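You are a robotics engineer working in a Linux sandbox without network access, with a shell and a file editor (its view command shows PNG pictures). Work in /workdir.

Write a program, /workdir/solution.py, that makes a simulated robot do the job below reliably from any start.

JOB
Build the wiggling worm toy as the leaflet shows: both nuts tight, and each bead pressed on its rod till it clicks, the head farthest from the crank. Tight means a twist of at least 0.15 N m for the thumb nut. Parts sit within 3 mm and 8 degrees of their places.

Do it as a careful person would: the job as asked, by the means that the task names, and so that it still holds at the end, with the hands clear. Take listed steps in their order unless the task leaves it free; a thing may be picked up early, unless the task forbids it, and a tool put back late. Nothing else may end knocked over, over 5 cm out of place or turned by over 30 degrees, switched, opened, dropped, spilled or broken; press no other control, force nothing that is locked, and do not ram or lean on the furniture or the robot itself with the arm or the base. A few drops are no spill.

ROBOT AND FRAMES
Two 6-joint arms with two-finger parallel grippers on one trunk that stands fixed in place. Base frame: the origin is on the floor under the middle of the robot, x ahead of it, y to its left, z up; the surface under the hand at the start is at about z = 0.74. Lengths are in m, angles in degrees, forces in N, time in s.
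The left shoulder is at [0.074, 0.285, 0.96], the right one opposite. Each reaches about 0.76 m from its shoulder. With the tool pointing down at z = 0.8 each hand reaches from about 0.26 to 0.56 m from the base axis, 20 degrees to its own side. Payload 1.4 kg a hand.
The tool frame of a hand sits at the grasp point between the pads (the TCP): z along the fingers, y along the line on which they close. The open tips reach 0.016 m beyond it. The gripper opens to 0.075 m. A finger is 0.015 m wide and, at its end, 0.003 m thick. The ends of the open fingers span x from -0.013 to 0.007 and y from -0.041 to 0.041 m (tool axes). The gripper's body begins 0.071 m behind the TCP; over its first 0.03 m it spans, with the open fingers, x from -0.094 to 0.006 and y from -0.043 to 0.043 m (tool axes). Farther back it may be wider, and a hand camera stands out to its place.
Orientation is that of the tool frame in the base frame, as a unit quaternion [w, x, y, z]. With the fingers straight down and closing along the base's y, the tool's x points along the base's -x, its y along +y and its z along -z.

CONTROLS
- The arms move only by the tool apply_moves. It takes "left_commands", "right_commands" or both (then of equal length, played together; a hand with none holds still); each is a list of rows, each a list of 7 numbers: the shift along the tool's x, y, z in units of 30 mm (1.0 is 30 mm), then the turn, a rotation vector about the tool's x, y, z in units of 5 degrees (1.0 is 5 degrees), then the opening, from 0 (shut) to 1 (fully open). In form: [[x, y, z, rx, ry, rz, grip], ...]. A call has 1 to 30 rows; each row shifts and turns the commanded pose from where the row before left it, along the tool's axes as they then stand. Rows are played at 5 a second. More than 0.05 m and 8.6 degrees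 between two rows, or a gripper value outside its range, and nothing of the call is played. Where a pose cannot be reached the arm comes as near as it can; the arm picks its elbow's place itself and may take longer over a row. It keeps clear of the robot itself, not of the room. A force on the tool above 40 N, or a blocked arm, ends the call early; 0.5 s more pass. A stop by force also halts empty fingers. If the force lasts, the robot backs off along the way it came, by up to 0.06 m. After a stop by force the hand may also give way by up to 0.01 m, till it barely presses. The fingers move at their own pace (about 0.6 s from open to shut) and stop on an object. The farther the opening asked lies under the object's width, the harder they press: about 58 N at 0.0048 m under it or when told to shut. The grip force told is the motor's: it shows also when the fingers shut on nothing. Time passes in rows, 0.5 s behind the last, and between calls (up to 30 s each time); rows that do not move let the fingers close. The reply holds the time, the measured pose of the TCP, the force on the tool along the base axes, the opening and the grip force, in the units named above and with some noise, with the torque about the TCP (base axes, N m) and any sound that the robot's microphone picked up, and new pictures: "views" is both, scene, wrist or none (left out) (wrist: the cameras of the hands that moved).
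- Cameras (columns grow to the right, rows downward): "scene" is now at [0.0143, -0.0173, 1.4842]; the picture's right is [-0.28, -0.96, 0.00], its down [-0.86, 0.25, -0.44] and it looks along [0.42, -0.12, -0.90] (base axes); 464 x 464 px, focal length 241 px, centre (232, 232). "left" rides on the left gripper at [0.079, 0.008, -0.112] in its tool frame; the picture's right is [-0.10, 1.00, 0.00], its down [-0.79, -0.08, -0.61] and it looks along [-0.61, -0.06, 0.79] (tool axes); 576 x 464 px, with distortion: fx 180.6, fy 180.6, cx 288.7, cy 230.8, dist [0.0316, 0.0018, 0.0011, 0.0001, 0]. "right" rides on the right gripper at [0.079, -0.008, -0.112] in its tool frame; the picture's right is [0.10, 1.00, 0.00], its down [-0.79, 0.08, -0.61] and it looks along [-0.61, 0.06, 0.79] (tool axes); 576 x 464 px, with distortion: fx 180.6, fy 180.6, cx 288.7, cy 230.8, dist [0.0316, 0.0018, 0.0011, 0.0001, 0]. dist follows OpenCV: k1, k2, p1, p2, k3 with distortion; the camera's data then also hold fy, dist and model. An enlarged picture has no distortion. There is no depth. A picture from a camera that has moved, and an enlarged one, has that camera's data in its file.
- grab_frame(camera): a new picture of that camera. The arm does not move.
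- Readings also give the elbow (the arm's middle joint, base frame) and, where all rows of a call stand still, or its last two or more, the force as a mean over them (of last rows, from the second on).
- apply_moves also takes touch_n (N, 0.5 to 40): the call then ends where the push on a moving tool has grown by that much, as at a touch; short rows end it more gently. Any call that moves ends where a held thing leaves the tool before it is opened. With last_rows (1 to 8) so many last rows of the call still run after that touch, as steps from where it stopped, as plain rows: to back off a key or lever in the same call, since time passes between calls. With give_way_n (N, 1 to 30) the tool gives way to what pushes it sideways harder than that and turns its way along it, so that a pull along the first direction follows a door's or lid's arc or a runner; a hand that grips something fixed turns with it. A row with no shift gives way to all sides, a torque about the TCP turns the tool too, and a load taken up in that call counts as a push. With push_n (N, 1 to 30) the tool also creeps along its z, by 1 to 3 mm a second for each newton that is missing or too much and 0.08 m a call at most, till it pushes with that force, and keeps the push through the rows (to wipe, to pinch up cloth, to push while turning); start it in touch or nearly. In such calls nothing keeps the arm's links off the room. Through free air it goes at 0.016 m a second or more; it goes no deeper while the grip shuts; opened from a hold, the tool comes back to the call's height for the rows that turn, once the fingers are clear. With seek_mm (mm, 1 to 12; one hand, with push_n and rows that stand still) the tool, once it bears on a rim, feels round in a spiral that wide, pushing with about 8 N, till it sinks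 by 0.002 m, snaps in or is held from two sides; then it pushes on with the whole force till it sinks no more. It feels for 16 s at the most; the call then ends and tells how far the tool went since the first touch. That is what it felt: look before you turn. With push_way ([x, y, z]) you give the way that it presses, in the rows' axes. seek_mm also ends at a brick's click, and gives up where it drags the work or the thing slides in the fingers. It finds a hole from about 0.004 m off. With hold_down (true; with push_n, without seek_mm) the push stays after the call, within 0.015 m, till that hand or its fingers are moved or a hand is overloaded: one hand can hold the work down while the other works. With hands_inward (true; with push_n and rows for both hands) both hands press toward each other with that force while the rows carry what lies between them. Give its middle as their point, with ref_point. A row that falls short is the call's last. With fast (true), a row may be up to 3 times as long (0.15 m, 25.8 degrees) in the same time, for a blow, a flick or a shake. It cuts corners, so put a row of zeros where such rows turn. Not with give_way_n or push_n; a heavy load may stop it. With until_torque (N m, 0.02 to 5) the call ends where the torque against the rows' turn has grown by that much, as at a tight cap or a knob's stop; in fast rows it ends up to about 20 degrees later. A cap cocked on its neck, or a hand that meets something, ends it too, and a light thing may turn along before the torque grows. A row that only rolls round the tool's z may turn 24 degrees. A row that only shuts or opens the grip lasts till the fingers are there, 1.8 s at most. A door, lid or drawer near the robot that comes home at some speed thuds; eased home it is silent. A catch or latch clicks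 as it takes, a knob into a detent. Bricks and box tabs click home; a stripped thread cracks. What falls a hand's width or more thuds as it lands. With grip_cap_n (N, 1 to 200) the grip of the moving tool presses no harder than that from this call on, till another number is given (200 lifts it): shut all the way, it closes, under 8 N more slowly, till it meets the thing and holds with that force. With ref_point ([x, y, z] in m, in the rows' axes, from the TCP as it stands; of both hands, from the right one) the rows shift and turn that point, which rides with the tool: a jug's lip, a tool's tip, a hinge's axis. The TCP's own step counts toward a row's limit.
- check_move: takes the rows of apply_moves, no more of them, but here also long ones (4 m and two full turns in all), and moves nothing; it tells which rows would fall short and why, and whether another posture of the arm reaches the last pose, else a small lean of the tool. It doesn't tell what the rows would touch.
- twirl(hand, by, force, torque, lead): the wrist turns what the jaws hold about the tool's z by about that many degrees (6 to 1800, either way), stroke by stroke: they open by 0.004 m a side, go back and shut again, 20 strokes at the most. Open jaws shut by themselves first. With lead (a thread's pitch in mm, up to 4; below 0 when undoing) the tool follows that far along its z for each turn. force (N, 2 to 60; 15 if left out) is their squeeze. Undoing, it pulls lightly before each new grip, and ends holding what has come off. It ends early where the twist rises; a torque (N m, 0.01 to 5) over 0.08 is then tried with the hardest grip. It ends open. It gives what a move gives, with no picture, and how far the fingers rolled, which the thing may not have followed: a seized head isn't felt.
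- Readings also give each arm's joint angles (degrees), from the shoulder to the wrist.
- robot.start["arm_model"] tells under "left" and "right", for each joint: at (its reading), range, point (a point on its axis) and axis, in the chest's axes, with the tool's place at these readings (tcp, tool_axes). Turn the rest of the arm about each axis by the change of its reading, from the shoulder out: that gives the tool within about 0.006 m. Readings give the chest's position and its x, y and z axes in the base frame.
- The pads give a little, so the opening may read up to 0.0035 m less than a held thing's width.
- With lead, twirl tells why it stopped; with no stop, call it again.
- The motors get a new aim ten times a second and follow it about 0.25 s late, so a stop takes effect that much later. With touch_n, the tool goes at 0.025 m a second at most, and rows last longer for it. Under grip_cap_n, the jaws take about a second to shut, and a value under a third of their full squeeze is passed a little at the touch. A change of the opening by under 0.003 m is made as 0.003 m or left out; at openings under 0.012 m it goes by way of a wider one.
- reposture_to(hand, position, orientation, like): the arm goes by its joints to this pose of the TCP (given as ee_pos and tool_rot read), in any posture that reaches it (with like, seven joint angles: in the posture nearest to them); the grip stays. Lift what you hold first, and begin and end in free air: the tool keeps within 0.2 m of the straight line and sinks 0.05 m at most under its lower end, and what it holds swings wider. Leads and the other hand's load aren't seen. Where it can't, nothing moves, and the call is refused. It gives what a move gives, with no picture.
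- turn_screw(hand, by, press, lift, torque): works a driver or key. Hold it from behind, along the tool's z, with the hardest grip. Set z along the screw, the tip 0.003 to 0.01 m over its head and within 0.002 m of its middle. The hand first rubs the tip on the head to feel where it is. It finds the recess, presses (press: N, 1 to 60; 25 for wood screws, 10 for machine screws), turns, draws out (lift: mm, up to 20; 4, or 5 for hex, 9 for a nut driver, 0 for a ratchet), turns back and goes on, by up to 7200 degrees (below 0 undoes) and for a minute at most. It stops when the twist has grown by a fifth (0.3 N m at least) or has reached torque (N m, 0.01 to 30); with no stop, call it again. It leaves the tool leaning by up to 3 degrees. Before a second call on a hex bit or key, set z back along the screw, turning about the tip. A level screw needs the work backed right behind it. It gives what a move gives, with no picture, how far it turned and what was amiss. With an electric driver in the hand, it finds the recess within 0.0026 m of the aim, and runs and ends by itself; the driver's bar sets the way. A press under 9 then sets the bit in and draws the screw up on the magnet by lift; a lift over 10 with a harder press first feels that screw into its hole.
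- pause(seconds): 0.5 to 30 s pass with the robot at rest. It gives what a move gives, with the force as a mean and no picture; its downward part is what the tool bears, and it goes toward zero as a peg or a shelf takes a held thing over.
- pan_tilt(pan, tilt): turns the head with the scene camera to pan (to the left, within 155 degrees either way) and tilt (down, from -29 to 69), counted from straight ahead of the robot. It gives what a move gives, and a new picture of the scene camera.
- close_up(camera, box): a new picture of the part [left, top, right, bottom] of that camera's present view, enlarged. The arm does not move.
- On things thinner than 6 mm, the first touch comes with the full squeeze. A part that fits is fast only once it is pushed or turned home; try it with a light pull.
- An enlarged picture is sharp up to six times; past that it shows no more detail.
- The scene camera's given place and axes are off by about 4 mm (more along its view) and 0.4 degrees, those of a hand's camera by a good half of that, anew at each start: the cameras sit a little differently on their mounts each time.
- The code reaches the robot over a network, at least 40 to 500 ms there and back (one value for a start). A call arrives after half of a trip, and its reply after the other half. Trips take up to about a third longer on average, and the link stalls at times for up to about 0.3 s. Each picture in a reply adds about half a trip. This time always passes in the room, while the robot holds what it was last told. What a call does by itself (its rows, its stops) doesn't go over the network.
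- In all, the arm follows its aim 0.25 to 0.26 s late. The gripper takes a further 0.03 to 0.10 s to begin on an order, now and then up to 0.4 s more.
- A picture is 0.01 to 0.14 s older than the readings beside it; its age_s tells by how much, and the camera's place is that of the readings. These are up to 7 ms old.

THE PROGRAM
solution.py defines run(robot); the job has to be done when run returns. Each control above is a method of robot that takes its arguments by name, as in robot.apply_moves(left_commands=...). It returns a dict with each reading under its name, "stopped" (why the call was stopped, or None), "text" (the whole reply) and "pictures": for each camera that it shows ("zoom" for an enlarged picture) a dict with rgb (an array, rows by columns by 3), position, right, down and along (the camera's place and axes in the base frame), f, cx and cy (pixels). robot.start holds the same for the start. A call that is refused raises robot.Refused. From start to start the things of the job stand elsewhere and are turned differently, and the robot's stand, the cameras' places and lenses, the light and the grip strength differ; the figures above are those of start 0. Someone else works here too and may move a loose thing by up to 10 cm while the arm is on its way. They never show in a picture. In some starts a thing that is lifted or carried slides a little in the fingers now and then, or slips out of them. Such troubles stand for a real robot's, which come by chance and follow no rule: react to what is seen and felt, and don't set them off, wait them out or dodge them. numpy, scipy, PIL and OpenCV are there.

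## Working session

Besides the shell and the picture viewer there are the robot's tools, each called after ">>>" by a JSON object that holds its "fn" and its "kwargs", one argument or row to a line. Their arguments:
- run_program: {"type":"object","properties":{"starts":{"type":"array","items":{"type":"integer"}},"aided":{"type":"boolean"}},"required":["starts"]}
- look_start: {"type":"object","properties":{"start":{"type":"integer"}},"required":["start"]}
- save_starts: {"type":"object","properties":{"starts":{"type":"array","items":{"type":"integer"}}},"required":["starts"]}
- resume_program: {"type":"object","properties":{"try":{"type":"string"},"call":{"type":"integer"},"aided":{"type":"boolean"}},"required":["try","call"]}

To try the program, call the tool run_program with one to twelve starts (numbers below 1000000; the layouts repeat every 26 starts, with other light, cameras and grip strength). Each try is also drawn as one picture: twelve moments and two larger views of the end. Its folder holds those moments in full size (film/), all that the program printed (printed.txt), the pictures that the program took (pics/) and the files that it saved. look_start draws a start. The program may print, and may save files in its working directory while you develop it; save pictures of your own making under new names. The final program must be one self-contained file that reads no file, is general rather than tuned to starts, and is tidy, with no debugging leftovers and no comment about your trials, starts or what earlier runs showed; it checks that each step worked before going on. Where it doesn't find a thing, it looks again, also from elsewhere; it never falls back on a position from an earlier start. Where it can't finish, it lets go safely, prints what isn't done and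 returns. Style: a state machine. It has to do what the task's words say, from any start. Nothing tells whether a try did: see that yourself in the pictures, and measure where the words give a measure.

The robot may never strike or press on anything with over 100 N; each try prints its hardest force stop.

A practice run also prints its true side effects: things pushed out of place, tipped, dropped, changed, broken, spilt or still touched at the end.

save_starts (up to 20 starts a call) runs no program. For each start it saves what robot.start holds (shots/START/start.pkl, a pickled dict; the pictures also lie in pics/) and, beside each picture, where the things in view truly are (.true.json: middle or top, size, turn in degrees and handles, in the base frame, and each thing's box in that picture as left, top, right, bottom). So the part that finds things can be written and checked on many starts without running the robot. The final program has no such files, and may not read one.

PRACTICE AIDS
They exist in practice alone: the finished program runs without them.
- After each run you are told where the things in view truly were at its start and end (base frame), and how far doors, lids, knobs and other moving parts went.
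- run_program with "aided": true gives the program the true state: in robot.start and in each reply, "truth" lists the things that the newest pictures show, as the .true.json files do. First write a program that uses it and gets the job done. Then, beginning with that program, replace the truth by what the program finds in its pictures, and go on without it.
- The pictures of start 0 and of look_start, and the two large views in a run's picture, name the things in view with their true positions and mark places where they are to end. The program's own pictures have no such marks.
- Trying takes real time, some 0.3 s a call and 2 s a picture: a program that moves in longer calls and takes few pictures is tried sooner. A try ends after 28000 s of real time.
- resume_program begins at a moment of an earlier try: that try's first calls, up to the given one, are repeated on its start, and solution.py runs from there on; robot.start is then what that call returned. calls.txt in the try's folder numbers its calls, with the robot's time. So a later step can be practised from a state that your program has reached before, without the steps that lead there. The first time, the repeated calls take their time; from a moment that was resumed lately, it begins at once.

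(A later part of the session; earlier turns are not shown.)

```bash
cd /workdir && cat src/plan.py && cat exp/e33.py
```

```text
# ---------------------------------------------------------------- choosing a grip
Grips = collections.namedtuple("Grips", "tools in_hand width costs")
Plan = collections.namedtuple("Plan", "arm tool in_hand width goal is_home cost")
ROUND = [turn(EZ, a) for a in range(0, 360, 15)]
LIFT = 0.032
STRADDLE, CRADLE = 0.02, mm(0.75, 0, 25.8)  # opening of fingertips that press on a bead, and its middle in the tool's axes
STAND_OFF = {"card": 0.012, "bar": 0.012, "nut": 0.012, "rod": 0.012, **{kind: 0.022 for kind in BEADS}}


def holds(part):
    """Where a part may be pinched, in its own axes: thickness, and a list of (point, closing line, cost)."""
    up = part.pose.R[2]
    if part.kind == "card":
        return 0.003, [(vec(0, k * TOOTH, 0.026), s * EX, 0.4 * abs(k)) for k in range(-3, 4) for s in (1, -1)]
    if part.kind == "bar":
        way = EX if abs(up[2]) > abs(up[0]) else EZ
        return 2 * BAR_HALF @ way, [(0.015 * k * EY, s * way, 0.5 * abs(k)) for k in range(-2, 3) for s in (1, -1)]
    if part.kind == "nut":
        return 0.025, [(0 * EZ, R[:, 0], 0.0) for R in ROUND[1::2]]
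    if part.kind == "rod" and abs(up[2]) > 0.9:
        return 2 * ROD_R, [(0.025 * np.sign(up[2]) * EZ, R[:, 0], 0.0) for R in ROUND]
    if part.kind == "rod":
        return 2 * ROD_R, [(z * EZ, s * unit(np.cross(up, EZ)), 0.0) for z in mm(20, -20) for s in (1, -1)]
    ways = [(part.pose.R.T @ R @ turn(EY, lean)[:, 0], abs(lean) / 15) for R in ROUND for lean in (0, 10, -10, 20, -20)]
    return 2 * BEAD_R, [(0 * EZ, way, cost + abs(way[2])) for way, cost in ways if abs(way[2]) < 0.65]


def grips(bench, part):
    """All poses of a hand that take a part; the fingertips stay just off the mat."""
    width, places = holds(part)
    pitches = np.arange(-32, 70, 6)
    pitched = stacked(Pose(turn(EY, -pitch)) @ Pose(None, -PAD) for pitch in pitches)
    leans = {"card": range(-20, 21, 2), "bar": (0, 6, -6)}.get(part.kind, (0,))
    slant = angle(part.pose.R[:, 0], EZ) - 90 if part.kind == "card" else 0
    level, gripped, costs = [], [], []
    for (point, way, cost), lean in itertools.product(places, leans):
        pose = part.pose @ Pose().turned(turn(EY, lean - slant), mm(0, 0, 5))
        y = pose.R @ way
        if abs(y[2]) < 0.6:
            level.append(Pose(hanging(y), pose @ point))
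            gripped.append(pose)
            costs.append(cost + abs(lean) / 5 + max(abs(lean) - CARD_PLAY, 0) * (0.58 - 6 * abs(point[1])))
    i, k = np.indices((len(level), len(pitches))).reshape(2, -1)
    tools = stacked(level)[i] @ pitched[k]
    tips = tools @ [(x, s * (width / 2 + 0.005), z) for x, _, z in FINGER_FACE for s in (1, -1)]
    rise = np.max(bench.floor_under(tips, -0.003) - tips[..., 2] + 0.0015, 1, initial=0)
    tools, keep = tools.shifted(np.outer(rise, EZ)), rise < 0.0065
    costs = np.array(costs)[i] + ((pitches[k] - 22) / 35) ** 2
    for R in part.bad_grips:
        costs += 2 * np.exp(-4 * np.sum((tools.R - R) ** 2, (1, 2)))
    return Grips(tools[keep], (tools.inv() @ stacked(gripped)[i])[keep], width, costs[keep])


def easiest(arm, room, tools, costs, width, rise, to_beat=np.inf):
    """Cost and index of the easiest of many poses of a hand, each of which has a cost of its own."""
    bounds, best = costs + (arm.strain(tools) + arm.strain(backed(tools, rise))) / 2, (to_beat, None)
    order = np.argsort(bounds)
    for first in range(0, len(order), 300):
        some = order[first:first + 300]
        if bounds[some[0]] >= best[0]:
            break
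        totals = costs[some] + arm.effort(room, tools[some], width, rise)
        if totals.min() < best[0]:
            best = totals.min(), some[np.argmin(totals)]
    return best


def best_way_home(arm, room, bench, part, place, options, to_beat=np.inf):
    """The easiest pair of a grip and a pose in which a part is right at its place, or None."""
    home, entry = bench.home(part.kind, place)
    spins = ROUND[:1] if part.kind in ("card", "bar") else ROUND
    if part.kind in ("nut", "rod", "bar") and part.pose.R[2, 2] < 0.6:
        spins = spins + [R @ DOWN for R in spins]
    goals = home @ stacked(map(Pose, spins))
    i, k = np.nonzero(np.isfinite(options.costs[:, None] + np.zeros(len(spins))))
    tools = goals[k] @ options.in_hand.inv()[i]
    costs = options.costs[i] + (tools.R[:, 2, 1] / 0.25) ** 2 + 10 * np.maximum(tools.R[:, 2, 2] + 0.45, 0)
    cost, n = easiest(arm, room, tools, costs, options.width + 0.003, entry + STAND_OFF[part.kind], to_beat)
    if n is None:
        return None
    return Plan(arm, options.tools[i[n]], options.in_hand[i[n]], options.width, goals[k[n]], True, cost)


def arm_grips(arm, room, bench, part, options):
    """The grips with what they cost an arm, which has to get to them and to see the part before it takes it."""
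    costs = options.costs + arm.effort(room, options.tools, options.width + 0.012, LIFT)
    live = np.isfinite(costs)
    eyes = backed(options.tools[live], LIFT) @ arm.mount.p
    costs[live] += 4 * bench.hidden_share(part.pose @ BULK[part.kind][0], eyes, part)
    return options._replace(costs=costs)


def best_plan(arms, bench, part, place, *gone):
    """The easiest way to take a part and bring it to its place, or None."""
    room, options, best = bench.room(part, *gone), grips(bench, part), None
    for arm in arms:
        to_beat = best.cost if best else np.inf
        taking = arm_grips(arm, room, bench, part, options)
        best = best_way_home(arm, room, bench, part, place, taking, to_beat) or best
    return best


def pinch(point, yaw, pitch, pad=PAD):
    """Pose of a hand whose pads are at a point."""
    return Pose(tool_axes(yaw, pitch), point) @ Pose(None, -pad)


class Stroke(collections.namedtuple("Stroke", "arm pitch low high")):
    """The yaws between which an arm can turn something about the vertical."""

    def pose(self, point, yaw):
        return pinch(point, yaw, self.pitch)

    def sweep(self, point, start, end, **options):
        yaws = np.linspace(start, end, int(abs(end - start) / 8.1) + 2)[1:]
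        return self.arm.follow(self.arm.angles(self.pose(point, yaws)), **options)


def best_stroke(arms, room, point, width, span):
    """How to turn something at a point about the vertical, by a span (degrees) at a time if there is room."""
    yaws, best = np.arange(-270, 271, 10), (np.inf, None)
    for arm, pitch in itertools.product(arms, range(4, 65, 6)):
        efforts = arm.effort(room, pinch(point, yaws, pitch), width, LIFT)
        for n in range(2, int(span / 10) + 3):
            worst = np.lib.stride_tricks.sliding_window_view(efforts, n + 1).max(1)
            cost, i = worst.min() + ((pitch - 22) / 35) ** 2 + max(span - 10 * n, 0) / 15, np.argmin(worst)
            if cost < best[0]:
                best = cost, Stroke(arm, pitch, yaws[i], yaws[i + n])
    return best[1]


def best_pose(arms, room, tools, costs, width, rise):
    """The arm and the pose, out of many with their costs, that is easiest to get to; or two Nones."""
    best = (np.inf, None, None)
    for arm in arms:
        swings = np.linalg.norm(tools.R - arm.tool.R, axis=(1, 2))
        way = 3 * np.linalg.norm(tools.p - arm.tool.p, axis=1) + 0.4 * swings
        cost, n = easiest(arm, room, tools, costs + way, width, rise, best[0])
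        best = best if n is None else (cost, arm, tools[n])
    return best[1:]


def all_round(point, best_pitch, pad=PAD):
    """Poses of a hand from all sides of a point, and costs for their being steeper or flatter than is best."""
    yaws, pitches = combinations(range(0, 360, 15), range(-14, 65, 6))
    return pinch(point, yaws, pitches, pad), ((pitches - best_pitch) / 25) ** 2


def presses(point):
    """Poses of a hand whose fingertips' ends lie level on a bead at a point, like two rails, and their costs."""
    yaws, pitches, leans = combinations(range(0, 360, 15), (-3, 0, 3, 6), range(-32, 33, 4))
    return Pose(tool_axes(yaws, pitches, leans), point) @ Pose(None, -CRADLE), (pitches / 4) ** 2 + (leans / 18) ** 2


def free_spots(bench, part):
    """Free spots of the mat for a round part's middle."""
    spots = bench.site @ stacked(Pose(None, mm(x, y, 0)) for x in range(-155, 86, 60) for y in range(-290, 161, 50))
    berth = np.vstack([np.c_[ring(0.012 * EZ, EZ, r, 12)[:, :3], [0.01] * 12] for r in (0.012, 0.032)])
    free = bench.room(part).clearance(moved_balls(spots, berth)) > 0.001
    return spots.p[free] + (NUT_HALF if part.kind == "nut" else BEAD_FLAT) * EZ


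def nearest_rest(arm, bench, R):
    """The easiest pose in which to lay a held round part on a free spot, tilted as R is; or None."""
    goals = stacked(Pose(spin @ R, point) for point in free_spots(bench, arm.held) for spin in ROUND)
    tool = best_pose([arm], bench.room(arm.held), goals @ arm.in_hand.inv(), 0.0, arm.width + 0.012, LIFT)[1]
    return tool and tool @ arm.in_hand


def best_rest(arms, bench, part, place):
    """The easiest way to move a round part to a spot from where it is handy for its place, or None.
    A bead that can't be stood up in one go is left on its side, where the hand has room to tip it further."""
    room, options, best = bench.room(part), grips(bench, part), None
    points, tipped = free_spots(bench, part), angle(part.pose.R[:, 2], EZ)
    plans = [best_plan(arms, bench, Part(part.kind, Pose(None, point)), place, part) for point in points]
    points, onward = np.repeat(points, len(ROUND), 0), np.repeat([plan.cost if plan else 10 for plan in plans], len(ROUND))
    stable = vec(*(tilt for tilt in BEAD_RESTS if tilt <= max(tipped - 20, 0)))

    def at_spots(pitch):
        R = np.resize(ROUND, (len(points), 3, 3)) @ tool_axes(0, pitch)
        return Pose(R, np.maximum(points, (-9, -9, MAT_Z + 0.011))) @ Pose(None, -PAD)

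    for arm in arms:
        taking, costs, width = arm_grips(arm, room, bench, part, options).costs, onward, options.width + 0.012
        if tipped > 100:
            costs = np.minimum(sum(arm.effort(room, at_spots(pitch), width, LIFT) for pitch in (-26, 44)), 10)
        for pitch in range(-32, 57, 4):
            cost, n = easiest(arm, room, at_spots(pitch), costs, width, LIFT)
            if n is None:
                continue
            R = at_spots(pitch).R[n] @ options.in_hand.R
            tilts = np.degrees(np.arccos(np.clip(R[:, 2, 2:], -1, 1)))
            totals = cost + taking + np.min(((tilts - stable) / 7) ** 2 + stable / 8, 1)
            i = np.argmin(totals)
            if totals[i] < (best.cost if best else np.inf):
                goal = Pose(R[i], points[n] + 0.001 * (tilts[i] > 5) * EZ)
                best = Plan(arm, options.tools[i], options.in_hand[i], options.width, goal, False, totals[i])
    return best


def _truths():
    T = {t["name"]: t for t in _LOG["truth"] or []}
    c = T.get("grass card")
    return c and (np.array(c["centre"]) * 1e3, c.get("tilt"), [round(t["centre"][2] * 1e3) for t in _LOG["truth"] if "frame" in t["name"] or "board" in t["name"] or "rod" in t["name"]][-2:])


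def _take(self):
    arm, bench = self.arm, self.bench
    card = bench.site @ Pose(None, CARD_START)
    s = np.sign(self.plan.tool.R[0, 1])

    def pose(k, lean, z, dx, pitch=34):
        return Pose(hanging(s * card.R @ turn(EY, -lean) @ EX), card @ vec(dx / 1e3, k * TOOTH, z / 1e3)) @ Pose(turn(EY, -pitch)) @ Pose(None, -PAD)

    def tell(tag, T):
        self.head.zoom(card.p, 0.3)
        log("  X", tag, (arm.tool @ PAD - T @ PAD) * 1e3, "w", arm.width * 1e3, "F", arm.reply[arm.side + "_gripper_force"], round(90 - angle(arm.tool.R[:, 1], EZ)), *_truths())

    def go(T):
        self.toy_view()
        arm.move(T, 0.03)
        arm.look()
        arm.settle(T, 0.001, tries=3)

    def lift(T, by, out):
        z0 = arm.tool.p[2]
        for h in np.arange(0.003, 0.03, 0.002):
            arm.move(T.shifted(vec(out * min(h / by, 1), 0, z0 - T.p[2] + h)), 0.01, free=False)
            if arm.tool.p[2] > z0 + by:
                break
        return h

    arm.opening = 0.024
    arm.move(pose(-3, 20, 60, -8, 28), 0.04)
    for n, (z, dx, lean) in enumerate(((22, 3, 19), (26, 3, 19), (22, 6, 20), (20, 4, 20)) * 2 + ((22, 4, 19),) * 3):
        T = pose(-3, lean, z, dx, 28)
        go(T)
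        log("  X at", z, dx, arm.strain(stacked([T])), (arm.tool @ PAD - T @ PAD) * 1e3)
        arm.grip(0)
        tell("   hard", T)
        if arm.width > 0.0033:
            arm.send([arm.aim.shifted(0.004 * EZ)] * 10)
            tell("   wait", T)
        if n >= 8 and arm.width < 0.0033:
            start = arm.tool
            for h in (8, 16, 30):
                arm.move(backed(start, h / 1e3), 0.02, free=False)
                tell("   lift", T)
            break
        arm.grip(0.024)
    self.toy_view()
    raise SystemExit


Job.take = _take
```

```bash
cd /workdir && cat src/arm.py | sed -n 1,345p
```

```text
# ---------------------------------------------------------------- an arm
JAWS = 0.075
PAD = mm(0, 0, 9.5)  # middle of the fingertips' pads in the tool's axes
# A finger's edges and the balls that fill it, with y counted from its pad; then the balls of the rest of the hand.
FINGER_BACK = np.array([(6.5, 2.73, 15), (6.5, 7.39, -11), (6.5, 16.23, -32)]) / 1000
FINGER_FACE = np.array([(6.5, 0, 16), (-5, 0.07, 16), (-13, -0.18, 6.6), (-30, 0.87, -11.5)]) / 1000
FINGER_BALLS = np.array([(4.7, 1.3, 14.2, 1.9), (-3.5, 1.3, 14.2, 1.9), (4, 1.8, 7, 2.6), (-3, 1.8, 7, 2.6),
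                         (-10, 1.8, 6, 2.6), (3, 2.7, -2, 3.5), (-7, 2.7, -2, 3.5), (-18, 2.7, -3, 3.5),
                         (2, 3.5, -12, 5), (-11, 3.5, -12, 5), (-26, 3.5, -13, 5), (0, 6, -25, 8), (-18, 6, -25, 8),
                         (-38, 5, -24, 8), (-3, 9, -43, 12), (-26, 9, -43, 12), (-52, 6, -37, 12), (-76, 4, -45, 13),
                         (-8, 6, -63, 15), (-42, 6, -63, 15), (-76, 4, -63, 15)]) / 1000
HAND_BALLS = np.array([(x, y, -90, 27) for x in (-16, -44, -72) for y in (-21, 21)]
                      + [(x, y, -82, 12) for x in (-3, -85) for y in (-34, 34)]
                      + [(-44, 0, -125, 38), (-44, 0, -166, 42), (25, 0, -125, 16), (55, 0, -125, 16),
                         (86, -8, -121, 24), (86, 8, -121, 24)]) / 1000


def finger_outline(width):
    rows = [edge(a, b, n) for line, counts in ((FINGER_BACK, (12, 12)), (FINGER_FACE, (5, 6, 12)))
            for a, b, n in zip(line, line[1:], counts)] + [edge(mm(6.5, 0.5, 16), mm(6.5, 2.1, 16), 4)]
    rows = np.vstack(rows) + np.r_[width / 2 * EY, 0, 0, 0]
    return np.vstack([rows, rows * (1, -1, 1, 1, -1, 1)])


def hand_balls(width):
    finger = FINGER_BALLS + (0, width / 2, 0, 0)
    return np.vstack([finger, finger * (1, -1, 1, 1), HAND_BALLS])


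def hanging(y):
    """Axes of a hand that closes along y and points down as steeply as it then can."""
    z = unit(y[2] * y - EZ)
    return np.c_[np.cross(y, z), y, z]


def backed(tool, height):
    """A hand's pose drawn upward along the faces of its pads."""
    way = EZ - tool.R[..., 2:, 1] * tool.R[..., 1]
    return tool.shifted(height * way / (np.linalg.norm(way, axis=-1, keepdims=True) + 1e-9))


def eased(n):
    return 0.5 - 0.5 * np.cos(np.pi * np.arange(1, n + 1) / n)


class Slipped(Exception):
    """The held part has left the fingers."""


class Hindered(Exception):
    """A step can't go on as planned."""


class Arm:
    """An arm, moved by where its hand truly is. The motors' readings are off by joint offsets, by sag under
    the arm's weight and by play; a Kalman filter learns these from what the hand's camera sees of the mat."""
    LAG = vec(0.15, 0.27, 0.19, 0.16, 0.18, 0.2)  # degrees by which friction makes each joint trail its aim
    PLAY = vec(0.12, 0.1, 0.1, 0.15, 0.15, 0.2)
    PRIOR = np.r_[PLAY, [3.0] * 6, 0.2, 0.2, 1.0, 1.0, 0.008, 0.008, 0.002]
    STIFFNESS = vec(80, 80, 80, 10, 10, 10)
    MASSES = vec(1.47, 0.98, 0.47, 0.4, 0.6)

    def __init__(self, robot, side):
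        self.robot, self.side = robot, side
        self.chain, self.camera = Chain(side), Camera(robot, side)
        self.errors, self.doubt = np.zeros(len(self.PRIOR)), np.diag(self.PRIOR ** 2)
        self.read(robot.start)
        self.aim, self.lag, self.strive, self.opening = self.chain.pose(self.q), np.zeros(6), np.zeros(6), JAWS
        self.told_mount = self.mount = self.aim.inv() @ self.camera.first.told
        self.mat, self.fixes, self.fixed_at, self.fingers_seen = None, 0, self.q, 0.0
        self.held, self.in_hand, self.sounds = None, None, ""
        self.rest = Pose(tool_axes(-15 * self.chain.sign, 20), (0.28, -0.36 * self.chain.sign, 1.10))

    # ---- where the hand is
    def read(self, reply):
        w, x, y, z = reply[self.side + "_tool_rot"]
        self.q = self.chain.solve(Pose(Rotation.from_quat([x, y, z, w]).as_matrix(), reply[self.side + "_ee_pos"]))[0]
        self.force = vec(*reply.get(self.side + "_mean force", reply[self.side + "_wrist_force"]))
        self.moment = vec(*reply[self.side + "_moment"])
        self.width = reply[self.side + "_gripper_width"]
        self.reply = reply

    def error_terms(self, q):
        """How the filter's angle errors add to the joint angles in a posture."""
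        points, axes, tool = self.chain.joints(q)
        middles = np.concatenate([(points[..., 1:5, :] + points[..., 2:, :]) / 2, tool @ [mm(-44, 0, -90)]], -2)
        moment = self.MASSES @ ((middles[..., None, :, :] - points[..., None, :]) * np.triu(np.ones((6, 6)))[:, 1:, None])
        torque = 9.81 * (axes[..., 1] * moment[..., 0] - axes[..., 0] * moment[..., 1])
        each = np.broadcast_to(np.eye(6), torque.shape + (6,))
        return np.concatenate([each, each, (each * torque[..., None])[..., 1:5]], -1)

    def true_pose(self, q):
        return self.chain.pose(q + self.error_terms(q) @ self.errors[:-3]).shifted(self.errors[-3:])

    def angles(self, T):
        """The readings at which the hand truly has a pose."""
        q = true = self.chain.solve(T.shifted(-self.errors[-3:]))[0]
        for _ in range(2):
            q = true - self.error_terms(q) @ self.errors[:-3]
        return q

    def shift_base(self, shift):
        self.errors[6] += self.chain.sign * heading(shift)
        self.errors[-3:] = shift @ (self.chain.base + self.errors[-3:]) - self.chain.base

    @property
    def tool(self):
        return self.true_pose(self.q)

    @property
    def load(self):
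        """Pose of the held part."""
        return self.tool @ self.in_hand

    @property
    def is_calibrated(self):
        return self.fixes >= 3 and self.fingers_seen > 0.45

    @property
    def has_lost_load(self):
        return bool(self.held) and self.width < 0.45 * THICKNESS[self.held.kind]

    @property
    def heard_snap(self):
        return "snap" in self.sounds or "click" in self.sounds

    def picture(self, way, focal):
        view = self.camera.view(way, focal)
        self.q = self.chain.solve(view.told @ self.told_mount.inv())[0]
        view.pose = self.mount
        finger = np.vstack([FINGER_BACK, FINGER_FACE, mm(6.5, 0, -60), mm(6.5, 22, -60), mm(-70, 0, -40)])
        for piece in ((0, 1, 3, 4, 5), (1, 2, 5, 6, 7, 8, 9)):
            for s in (1, -1):
                view.block((finger[list(piece)] + self.width / 2 * EY) * (1, s, 1))
        view.pose = self.tool @ self.mount
        return view

    def zoom(self, point, size):
        """An enlarged picture that shows about size (m) round a point."""
        way = (self.tool @ self.mount).inv() @ point
        return self.picture(way, self.camera.first.h * max(way[2], 0.05) / size)

    def look(self):
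        """A wide picture, with which the hand's pose is corrected if it shows enough of the mat."""
        view = self.picture(vec(0, -0.52, 1), 320)
        fade = np.r_[[0.7 * np.exp(-norm(self.q - self.fixed_at) / 20)] * 6, np.ones(len(self.PRIOR) - 6)]
        self.errors, self.fixed_at = self.errors * fade, self.q
        self.doubt = self.doubt * np.outer(fade, fade) + np.diag((1 - fade ** 2) * self.PRIOR ** 2)
        guess = self.tool @ self.mount
        found = fit_grid([view], self.mat, guess, *((0.02, 8.0) if self.fixes < 3 else (0.008, 3.0)))
        view.located = found is not None and (self.fixes < 3 or guess.gap(found[0])[0] < 0.015)
        if view.located:
            pose, info = found
            points, axes, _ = self.chain.joints(self.q)
            J = np.radians(np.vstack([np.cross(axes, guess.p - points).T, axes.T]))
            H = np.c_[J @ self.error_terms(self.q), np.eye(6, 3)]
            noise = 1.5 * np.linalg.inv(info) + np.diag([0.00008 ** 2] * 3 + [0.0003 ** 2] * 3)
            gain = self.doubt @ H.T @ np.linalg.inv(H @ self.doubt @ H.T + noise)
            before = self.tool  # DEV
            self.errors = self.errors + gain @ np.r_[pose.p - guess.p, rotvec(pose.R @ guess.R.T)]
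            guess = self.tool @ self.mount
            if self.fixes < 3:
                self.errors = self.errors + gain @ np.r_[pose.p - guess.p, rotvec(pose.R @ guess.R.T)]
            self.doubt = self.doubt - gain @ H @ self.doubt
            self.fixes += 1
            log("   look", self.side, (self.tool.p - before.p) * 1e3, np.degrees(rotvec(self.tool.R @ before.R.T)), vec(*fit_grid.last))  # DEV
        else:  # DEV
            log("   look", self.side, "no grid", found and guess.gap(found[0]))  # DEV
        view.pose = self.tool @ self.mount
        return view

    def find_fingers(self):
        """Corrects the camera's place on the hand by where it sees the fingertips."""
        views = []
        for width in (0.022, 0.06):
            self.grip(width)
            views.append(self.picture(vec(0, 0.07, 1), 650))
            views[-1].pose, views[-1].width = self.told_mount, self.width

        def shape(x, view):
            rows = finger_outline(view.width) + np.r_[x, 0, 0, 0]
            return rows, np.ones(len(rows), bool)

        def dark(view):
            on = [(0.0065, s * (view.width / 2 + 0.006), z) for s in (-1, 1) for z in mm(-20, -25, -30)]
            return (view.val < 1.35 * np.median(view.sample(view.project(on), view.val)) + 0.03) & (view.sat < 0.33)

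        fit = max((Fit(views, shape, y * EY, [0.01] * 3, mm(4, 3, 2, 1, 0.5, 0.3), dark) for y in mm(-4, 0, 4)),
                  key=lambda f: f.share)
        log("fingers", self.side, fit.x * 1e3, fit.share)  # DEV
        if fit.share > max(self.fingers_seen, 0.45):
            self.mount, self.fingers_seen = self.told_mount.shifted(-fit.x), fit.share

    # ---- what the arm can do
    def strain(self, T):
        """How awkward poses are for the arm: 0 at best, infinite where they are out of reach."""
        q, spare = self.chain.solve(T.shifted(-self.errors[-3:]))
        q = q - self.errors[6:12]
        margin = np.minimum(q - self.chain.LOW, self.chain.HIGH - q).min(-1)
        cost = 4 / np.maximum(margin, 2) + ((q[..., 4] - 90) / 70) ** 2 + (q[..., 5] / 130) ** 2
        aloft = np.min((T @ HAND_BALLS[:, :3])[..., 2] - HAND_BALLS[:, 3], -1) > TABLE_Z
        return np.where((spare > 0.002) & (margin > 2) & aloft, cost + 0.003 / np.maximum(spare, 0.002), np.inf)

    def clearance(self, room, T, width, load=np.empty((0, 4))):
        """Least gaps between the room and the arm at poses, with balls that it carries (tool axes).
        The robot keeps well off its own trunk, by where it reads the hand to be."""
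        q, hand = self.angles(T), hand_balls(width)
        arm = np.concatenate([moved_balls(T, np.vstack([hand, load])), self.chain.forearm(self.chain.solve(T)[0])], 1)
        off_trunk = Room().clearance(moved_balls(self.chain.pose(q), hand), 0.03)
        return np.minimum(room.clearance(arm), np.maximum(off_trunk - 0.01, 0.35 * off_trunk))

    def effort(self, room, T, width, rise):
        """How awkward and how cramped it is to come down to poses from a rise above them."""
        cost, gap = (self.strain(T) + self.strain(backed(T, rise))) / 2, np.full(len(T.p), 0.02)
        for h in (0, 0.003, rise / 2, rise):
            live = np.isfinite(cost) & (gap > 0.002)
            if live.any():
                gap[live] = np.minimum(gap[live], self.clearance(room, backed(T[live], h), width) + 0.002 * (h == 0))
        return np.where(gap > 0.002, cost + 0.003 / np.maximum(gap, 0.002) - 0.15, np.inf)

    def bulk(self):
        """Balls that fill the arm as it stands."""
        points = self.chain.joints(self.q)[0]
        links = np.vstack([np.linspace(a, b, 8) for a, b in zip(points[1:4], points[2:5])])
        return np.vstack([moved_balls(self.tool, hand_balls(self.width)), np.c_[links, np.full(len(links), 0.045)],
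                          self.chain.forearm(self.q)])

    def gaps(self, room, T):
        """Least gaps to the room at poses, with the fingers as they are and with what they hold."""
        load = moved_balls(self.in_hand, self.held.balls()) if self.held else np.empty((0, 4))
        return self.clearance(room, T, self.width, load)

    # ---- moving
    def send(self, aims, **options):
        """Plays one row for each aim. Tells whether all were played."""
        for first in range(0, len(aims), 30):
            rows = []
            for aim in aims[first:first + 30]:
                step, self.aim = self.aim.inv() @ aim, aim
                rows.append([*map(float, step.p / 0.03), *map(float, np.degrees(rotvec(step.R)) / 5),
                             float(np.clip(self.opening / JAWS, 0, 1))])
            self.read(self.robot.apply_moves(**{self.side + "_commands": rows}, **options))
            self.sounds += str(self.reply.get("heard", ""))
            stopped = self.reply["stopped"] or "out of reach" in self.reply["text"]
            if stopped:
                self.aim, self.lag, self.strive = self.chain.pose(self.q), np.zeros(6), np.zeros(6)
            if self.has_lost_load:
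                raise Slipped("the part has slipped from the fingers")
            if stopped:
                return False
        return True

    def follow(self, postures, free=True, wait=1, strive=np.zeros(6), **options):
        """Goes through joint angles, each aimed at so that friction brings the joints to rest on them, and
        by strive beyond. In free air, where the arm comes to rest also tells where the motors' aim is."""
        aims, last, before = [], self.q, self.strive
        for k, q in enumerate(postures):
            self.lag, last = np.clip(self.lag + 1.5 * (q - last), -self.LAG, self.LAG), q
            self.strive = before + (strive - before) * min((k + 1) / min(len(postures), 4), 1)
            start, aim = aims[-1] if aims else self.aim, self.chain.pose(q + self.lag + self.strive)
            n = int(max(vec(*start.gap(aim)) / (0.048, 8.3))) + 1
            aims += [start.towards(aim, (i + 1) / n) for i in range(n)]
        played = self.send(aims + aims[-1:] * wait, **options)
        if played and free:
            seen = self.chain.pose(self.q + self.lag)
            self.aim = self.aim.towards(seen, min(0.45 + self.aim.gap(seen)[0] / 0.008, 1))
        return played

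    def move(self, T, speed=0.06, **options):
        """Goes straight to a pose."""
        start = self.tool
        n = int(max(vec(*start.gap(T)) / (0.2 * speed, 4))) + 1
        return self.follow(self.angles(stacked(start.towards(T, (k + 1) / n) for k in range(n))), **options)

    def settle(self, T, within=0.0009, points=(PAD,), tries=4):
        """Corrects the hand's pose till some points (tool axes) are close to where they belong.
        Tells how far off they stay."""
        before = np.inf
        for k in range(tries + 1):
            miss = np.linalg.norm((self.tool @ points - T @ points) * (1, 1, 0.5), axis=1).max()
            if miss < within or miss > max(0.003, 0.7 * before) or k == tries:
                return miss
            before = miss
            self.move(T)

    def push(self, poses, force, point=PAD, wait=2, **options):
        """Goes through poses, aiming beyond them by as much as the soft joints need to bear down with a
        force at a point (tool axes)."""
        postures = [self.angles(T) for T in poses]
        torque = self.chain.jacobian(postures[-1]).T @ np.r_[-force * EZ, np.cross(poses[-1].R @ point, -force * EZ)]
        return self.follow(postures, False, wait, np.degrees(torque / self.STIFFNESS), **options)

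    def raised(self, q, height, part=1.0):
        """A posture with the hand lifted part of the way to a height, and drawn in as far as that needs."""
        low = self.true_pose(q)
        high, inward = low.shifted(part * max(height - low.p[2], 0) * EZ), unit((self.chain.base - low.p) * (1, 1, 0))
        near = stacked(high.shifted(d * inward) for d in np.arange(0, 0.2, 0.005))
        reached = np.isfinite(self.strain(near))
        return self.angles(near[np.argmax(reached)] if reached.any() else low)

    def ways_to(self, T):
        """Chains of postures that lead to a pose, each with the margin that it should keep: first straight or
        raised ones, then those in which the joints take turns."""
        first, last, lower = self.q, self.angles(T), min(self.tool.p[2], T.p[2])
        parts, slants = (0.33, 0.67, 1), ((0, 0), (0.25, 0), (0, 0.25), (0.25, 0.25))
        for margin, height, (up, down) in itertools.product((0.009, 0.003), lower + np.arange(0, 0.3, 0.025), slants):
            yield margin, ([first] + [self.raised(first + up * t * (last - first), height, t) for t in parts]
                           + [self.raised(last + down * t * (first - last), height, t) for t in parts[::-1]] + [last])
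        for k, draw in enumerate(np.random.default_rng(0).uniform(0, 1, (300, 9))):
            middle = self.raised(first + draw[:6] * (last - first) + 30 * draw[6] * vec(0, 1, -1, 0, 0, 0), lower + 0.3 * draw[7])
            above = [self.raised(q, self.true_pose(q).p[2] + 0.06 * draw[8]) for q in (first, last)]
            yield 0.009 - 2e-5 * k, [first, above[0], middle, above[1], last]

    def route(self, room, T):
        """Joint angles along a clear way to a pose, or None."""
        ends = stacked([self.tool, T])
        at_ends = self.gaps(room, ends) - 0.0015
        for margin, stops in self.ways_to(T):
            dense = np.vstack([np.linspace(a, b, 2 + int(norm(b - a) / 10)) for a, b in zip(stops, stops[1:])])
            poses = list(self.chain.pose(dense))
            rows = np.cumsum([0] + [max(vec(*a.gap(b)) / (0.024, 5.2)) + 1e-6 for a, b in zip(poses, poses[1:])])

            def along(parts):
                return np.array([np.interp(parts * rows[-1], rows, column) for column in dense.T]).T

            way = self.true_pose(along(np.linspace(0, 1, int(5 * rows[-1]) + 3)))
            far = np.linalg.norm(way.p[:, None] - ends.p, axis=2)
            need = np.min(at_ends + 0.1 * far + np.clip(-at_ends, 0, 0.5 * far), 1, initial=margin)
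            if np.all(self.gaps(room, way) > need):
                return along(eased(int(rows[-1]) + 3))
        return None

    def rise_clear(self, room):
        """Draws the hand straight up out of anything that it or its load is close to."""
        rises = stacked(backed(self.tool, height) for height in np.arange(0, 0.08, 0.004))
        gaps = np.where(np.isfinite(self.strain(rises)), self.gaps(room, rises), -1)
        k = np.argmax(gaps > 0.002)
        if k and gaps[:k].min() > gaps[0] - 0.01:
            log("   RISE", k * 4, gaps[0] * 1e3)  # DEV
            self.move(backed(rises[k], 0.004), 0.04)

    def travel(self, room, T, opening=None):
        """Goes to a pose by a clear way. The fingers close to a given opening before that, or open to it after."""
```

```bash
cd /workdir && grep -n "CARD\|HOLDER\|TOOTH" src/kit.py src/find.py; cat tools/t_plan.py; cat tools/v.py; cat tools/ed.py; ls runs | grep 033
```

```text
src/kit.py:23:HOLDER = (mm(91, -70, 0), mm(109, 70, 14))
src/kit.py:32:CARD_START, CARD_HOME = mm(100, 0, 3), mm(-32, 0, 14)
src/kit.py:33:CARD_HEIGHT, TOOTH = 0.043, 0.0252
src/kit.py:34:CARD_PLAY = 7  # degrees by which the card can lean in its holder
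src/kit.py:116:                  + [(0.126 - k * TOOTH / 2, 0.028 if k % 2 else CARD_HEIGHT) for k in range(21)],
src/find.py:74:        boxes += [(self.site, *box) for box in (RACK, HOLDER, MAT, TABLE)] + [(self.site @ LEAFLET[0], *LEAFLET[1:])]
src/find.py:106:            point, entry = CARD_HOME, SLOTS[0][1][2] - CARD_HOME[2]
src/find.py:123:        return [(toy or self.toy, boxes), (self.shaft, CRANK), (self.site, [RACK, HOLDER, MAT]),
src/find.py:328:            start = self.site @ Pose(None, CARD_START)
src/find.py:329:            guesses = [start, *self.seek(views, kind, start, mm(1, 60, 0), (0, CARD_PLAY, 0))]
from v import *
# plans for all parts of all layouts, from the benches of earlier runs
done=set(); A=fake_arms()
for run in sorted(glob.glob('/workdir/runs/02[578]_start*'),reverse=True):
    run=os.path.basename(run); L=int(run[9:])%26
    if L in done or not glob.glob(f'/workdir/runs/{run}/dbg/*survey*'): continue
    V,e=views(run,'survey'); b=Bench(e['toy']); lib.log=lambda *a:0; b.update(V,NAMES)
    for f in sorted(glob.glob(f'/workdir/runs/{run}/dbg/00[0-6]*_s[we][ea]*.pkl')):
        if b.missing(): b.update(views(run,os.path.basename(f)[:-4])[0],b.missing())
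    done.add(L); out=[]
    for kind,place in STEPS:
        for p in b.loose(kind): p.maybe_tipped=False
        P={p:best_plan(A,b,p,place) for p in b.loose(kind) if b.is_ready(p)}; tag=''
        if not any(P.values()) and kind in ROUND_KINDS: P={p:best_rest(A,b,p,place) for p in b.loose(kind)}; tag='R'
        if any(P.values()):
            p,pl=min((x for x in P.items() if x[1]),key=lambda x:x[1].cost); b.parts.remove(p)
            if tag or pl.cost>4: out.append(f'{kind[:2]}{place}{tag}:{pl.cost:.0f}')
        else:
            out.append(f'{kind[:2]}{place}:NONE{[tuple((b.site.inv()@p.pose.p*1e3).round()) for p in b.loose(kind)]}'); b.parts=[p for p in b.parts if p not in b.loose(kind)[:1]]
        new=Part(kind,b.home(kind,place)[0],place); b.parts.append(new)
        if kind in BEADS and best_pose(A,b.room(new),*presses(new.pose.p),STRADDLE,0.02)[0] is None: out.append('NOPRESS')
        if kind=='nut' and best_stroke(A,b.room(new),new.pose.p+.003*EZ,.036,120) is None: out.append('NOSTROKE')
    print(L,' '.join(out),end=' | ',flush=True)
print(sorted(set(range(26))-done))
import sys,glob,pickle
sys.path.insert(0,'/workdir/tools')
from lib import *
from d import mont,draw
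def views(run,pat):
    f=sorted(glob.glob(f'/workdir/runs/{run}/dbg/*{pat}*.pkl'))[0]
    V,extra=pickle.load(open(f,'rb')); out=[]
    for v in V:
        im=cv2.imdecode(v['jpg'],1)[...,::-1].copy()
        w=View(dict(rgb=im,f=v['f'],cx=v['c'][0]+.5,cy=v['c'][1]+.5,right=v['R'][:,0],down=v['R'][:,1],along=v['R'][:,2],position=v['p']))
        w.blocked=np.unpackbits(v['blocked'])[:w.h*w.w].reshape(w.h,w.w).astype(np.float32); out.append(w)
    return out,{k:Pose(*v) if isinstance(v,tuple) else v for k,v in extra.items()}
from d import load
import json
SITES=pickle.load(open('/workdir/tools/sites.pkl','rb'))
def survey(s):
    out=[]
    for d in load(f'007_start{s}'):
        if d['tag'] in('finger',''): continue
        v=View(d); v.pose=Pose(*d['pose']); v.tag=d['tag']; out.append(v)
    return out
def truth(s):
    T={}
    for f in glob.glob(f'/workdir/shots/{s}/pics/*.true.json'):
        J=json.load(open(f)); J=J if isinstance(J,list) else J.get('things',J)
        for t in J: T[t['name'],tuple(t['centre'])]=t
    return list(T.values())
def fake_arms():
    A=[]
    for side in('left','right'):
        a=Arm.__new__(Arm); a.side=side; a.chain=Chain(side); a.errors=np.zeros(19); a.q=vec(0,10,100,60,90,0); a.mount=Pose(None,(.079,0,-.112)); A.append(a)
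    return A
def describe(p):
    if not p: return '-'
    G=p.goal@p.in_hand.inv(); f=lambda T:np.degrees(np.arcsin(-T.R[2,0]))
    return f"{p.arm.side[0]}{p.cost:.1f}/{f(G):.0f}"+(f"l{np.degrees(np.arcsin(abs(p.tool.R[2,1]))):.0f}" if abs(p.tool.R[2,1])>.03 else '')
import lib
def ck(run,n):
    class U(pickle.Unpickler):
        def persistent_load(s,i): return None
        def find_class(s,m,n): return getattr(lib,n) if hasattr(lib,n) and not m.startswith(('numpy','collections','builtins')) else super().find_class(m,n)
    return U(open(f'/workdir/runs/{run}/ck/{n}.pkl','rb')).load()
import os
def allviews(run,pat):
    out=[]
    for f in sorted(glob.glob(f'/workdir/runs/{run}/dbg/*{pat}*.pkl')):
        V,e=views(run,os.path.basename(f)[:-4]); V[0].c0=e['pose'].p; V[0].toy=e['toy']; out.append(V[0])
    return out
def bench_at(run,n):
    c=[int(os.path.basename(f)[:-4]) for f in glob.glob(f'/workdir/runs/{run}/ck/*.pkl')]
    return ck(run,max(k for k in c if k<=n)).bench
def sub(f,a,b,n=1):
    f='/workdir/src/'+f+'.py'; s=open(f).read(); assert a in s,(f,a); open(f,'w').write(s.replace(a,b,n))
def between(f,a,b,new):
    """replace from a up to (not including) b"""
    f='/workdir/src/'+f+'.py'; s=open(f).read(); i=s.index(a); j=s.index(b,i+1) if b else len(s); open(f,'w').write(s[:i]+new+s[j:])
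033_start18
033_start35
033_start9
033_start96
```

```bash
cd /workdir && for s in 9 18; do echo == $s; grep " X " runs/033_start$s/log.txt | cut -c1-170 | tail -22; done; sed -n 345,375p src/arm.py
```

```text
== 9
[89 136]   X at 22 6 [0.94] [ 0.05 -0.48 -0.07]
[91 137]   X    hard [-6.5  -0.48 -1.61] w 6.3 F 50.4 -18 [657. -62. 775.] 8 [791, 791]
[93 140]   X    wait [-8.14 -0.36  0.65] w 4.2 F 50.2 -17 [655. -62. 780.] 15 [791, 791]
[100 147]   X at 20 4 [0.89] [ 0.22 -0.18  1.03]
[102 148]   X    hard [-9.34 -0.35  1.88] w 2.3 F 50.2 -17 [653. -62. 780.] 16 [791, 791]
[108 154]   X at 22 3 [0.92] [ 0.12 -0.59 -0.3 ]
[110 155]   X    hard [-3.83  0.13 -0.62] w 6.1 F 49.5 -17 [656. -62. 775.] 8 [791, 791]
[112 158]   X    wait [-4.68  0.4   1.64] w 4.0 F 49.5 -17 [654. -62. 778.] 11 [791, 791]
[117 162]   X at 26 3 [0.93] [-0.39 -0.62 -0.89]
[119 163]   X    hard [-7.71 -1.74  1.9 ] w 4.4 F 50.1 -16 [653. -62. 777.] 10 [791, 791]
[121 166]   X    wait [-9.98 -1.55  3.94] w 2.5 F 49.7 -16 [652. -62. 779.] 14 [791, 791]
[126 171]   X at 22 6 [0.84] [ 0.45 -0.09 -1.16]
[128 172]   X    hard [-6.88 -0.79 -2.63] w 6.5 F 50.0 -18 [654. -62. 775.] 8 [791, 791]
[130 175]   X    wait [-9.67 -0.88  0.34] w 2.5 F 50.0 -18 [651. -62. 780.] 16 [791, 791]
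[137 182]   X at 20 4 [0.81] [1.42 0.06 2.29]
[139 183]   X    hard [-4.96  0.15  0.53] w 6.5 F 49.1 -18 [653. -62. 776.] 8 [791, 791]
[141 186]   X    wait [-6.27  0.11  2.58] w 4.2 F 50.3 -17 [650. -63. 788.] 18 [791, 791]
[146 191]   X at 22 4 [0.88] [-2.42  1.46 -4.43]
[148 193]   X    hard [-6.79 -0.05 -2.09] w 2.3 F 49.7 -17 [651. -61. 778.] 17 [791, 791]
[150 194]   X    lift [-7.36 -0.32 -0.84] w 2.3 F 49.8 -18 [650. -61. 778.] 17 [791, 791]
[152 196]   X    lift [-7.8   0.16 13.11] w 2.3 F 49.8 -19 [649. -60. 793.] 18 [791, 791]
[154 198]   X    lift [-14.64  -0.17  25.54] w 2.3 F 49.7 -18 [642. -61. 805.] 17 [791, 791]
== 18
[56 80]   X at 22 6 [0.89] [1.41 0.82 2.31]
[58 81]   X    hard [-11.65   0.68   1.53] w 2.4 F 58.0 -17 [642. -14. 780.] 16 [791, 791]
[62 84]   X at 20 4 [0.79] [0.82 0.22 1.01]
[64 86]   X    hard [-5.68 -0.34 -0.41] w 6.2 F 58.0 -18 [644. -14. 776.] 9 [791, 791]
[66 89]   X    wait [-8.73 -0.81  2.01] w 2.2 F 58.1 -18 [639. -15. 787.] 19 [791, 791]
[72 95]   X at 22 3 [0.88] [-0.52 -0.16  0.95]
[74 96]   X    hard [-6.62  1.02  4.85] w 4.8 F 58.1 -16 [643. -12. 776.] 9 [791, 791]
[76 99]   X    wait [-9.17  0.76  7.61] w 2.8 F 57.8 -16 [642. -12. 779.] 14 [791, 791]
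[81 104]   X at 26 3 [0.85] [3.1  1.57 6.77]
[83 106]   X    hard [-6.59  1.12  5.46] w 4.8 F 58.0 -17 [644. -11. 775.] 8 [791, 791]
[85 108]   X    wait [-11.42   1.2    9.57] w 2.0 F 58.1 -16 [641. -11. 779.] 15 [791, 791]
[90 114]   X at 22 6 [0.8] [-0.41  0.56 -0.63]
[92 115]   X    hard [-8.52  0.43 -2.29] w 6.0 F 57.8 -17 [642. -12. 777.] 9 [791, 791]
[94 118]   X    wait [-11.3   -0.12  -0.75] w 2.2 F 57.7 -17 [638. -13. 787.] 18 [791, 791]
[100 124]   X at 20 4 [0.72] [-0.88  2.89  1.7 ]
[102 125]   X    hard [-5.94  3.07  1.41] w 6.0 F 58.1 -17 [642. -11. 776.] 8 [791, 791]
[104 129]   X    wait [-8.76  3.13  4.64] w 2.2 F 57.9 -18 [637. -11. 786.] 19 [791, 791]
[111 136]   X at 22 4 [0.81] [ 0.99 -0.24 -1.18]
[113 137]   X    hard [-12.74  -0.85  -0.68] w 2.2 F 57.8 -15 [635. -12. 788.] 16 [791, 791]
[115 139]   X    lift [-13.7   -0.1    0.85] w 2.2 F 57.7 -15 [635. -12. 789.] 17 [791, 791]
[117 141]   X    lift [-16.38  -1.13  13.75] w 2.2 F 58.4 -15 [632. -12. 801.] 17 [791, 791]
[119 143]   X    lift [-20.02   0.02  26.3 ] w 2.2 F 57.9 -15 [629. -11. 815.] 17 [791, 791]
        """Goes to a pose by a clear way. The fingers close to a given opening before that, or open to it after."""
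        self.rise_clear(room)
        if opening and opening < self.opening:
            self.grip(opening)
        way = self.route(room, T)
        if way is None:  # DEV
            log("   NO ROUTE", self.side, self.tool.p, T.p, self.gaps(room, stacked([self.tool, T])) * 1e3)  # DEV
        if way is None or not self.follow(way, wait=2) or self.tool.gap(T)[0] > 0.015:
            raise Hindered(f"the {self.side} arm can't get where it has to")
        if opening and opening > self.opening:
            self.grip(opening)

    def grip(self, width, force=200):
        self.opening = width
        self.send([self.aim] * 2, grip_cap_n=force)


class Head:
    """The scene camera. Its pose is corrected by the mat's grid."""

    def __init__(self, robot, arms):
        self.robot, self.arms, self.camera, self.pose = robot, arms, Camera(robot, "scene"), None

    def turn(self, pan, tilt):
        self.pose = View(self.robot.pan_tilt(pan=float(pan), tilt=float(tilt))["pictures"]["scene"]).told

    def zoom(self, point, size):
        way = self.pose.inv() @ point
        return self.place(self.camera.view(way, self.camera.first.h * way[2] / size))

    def locate(self, views, mat):
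```

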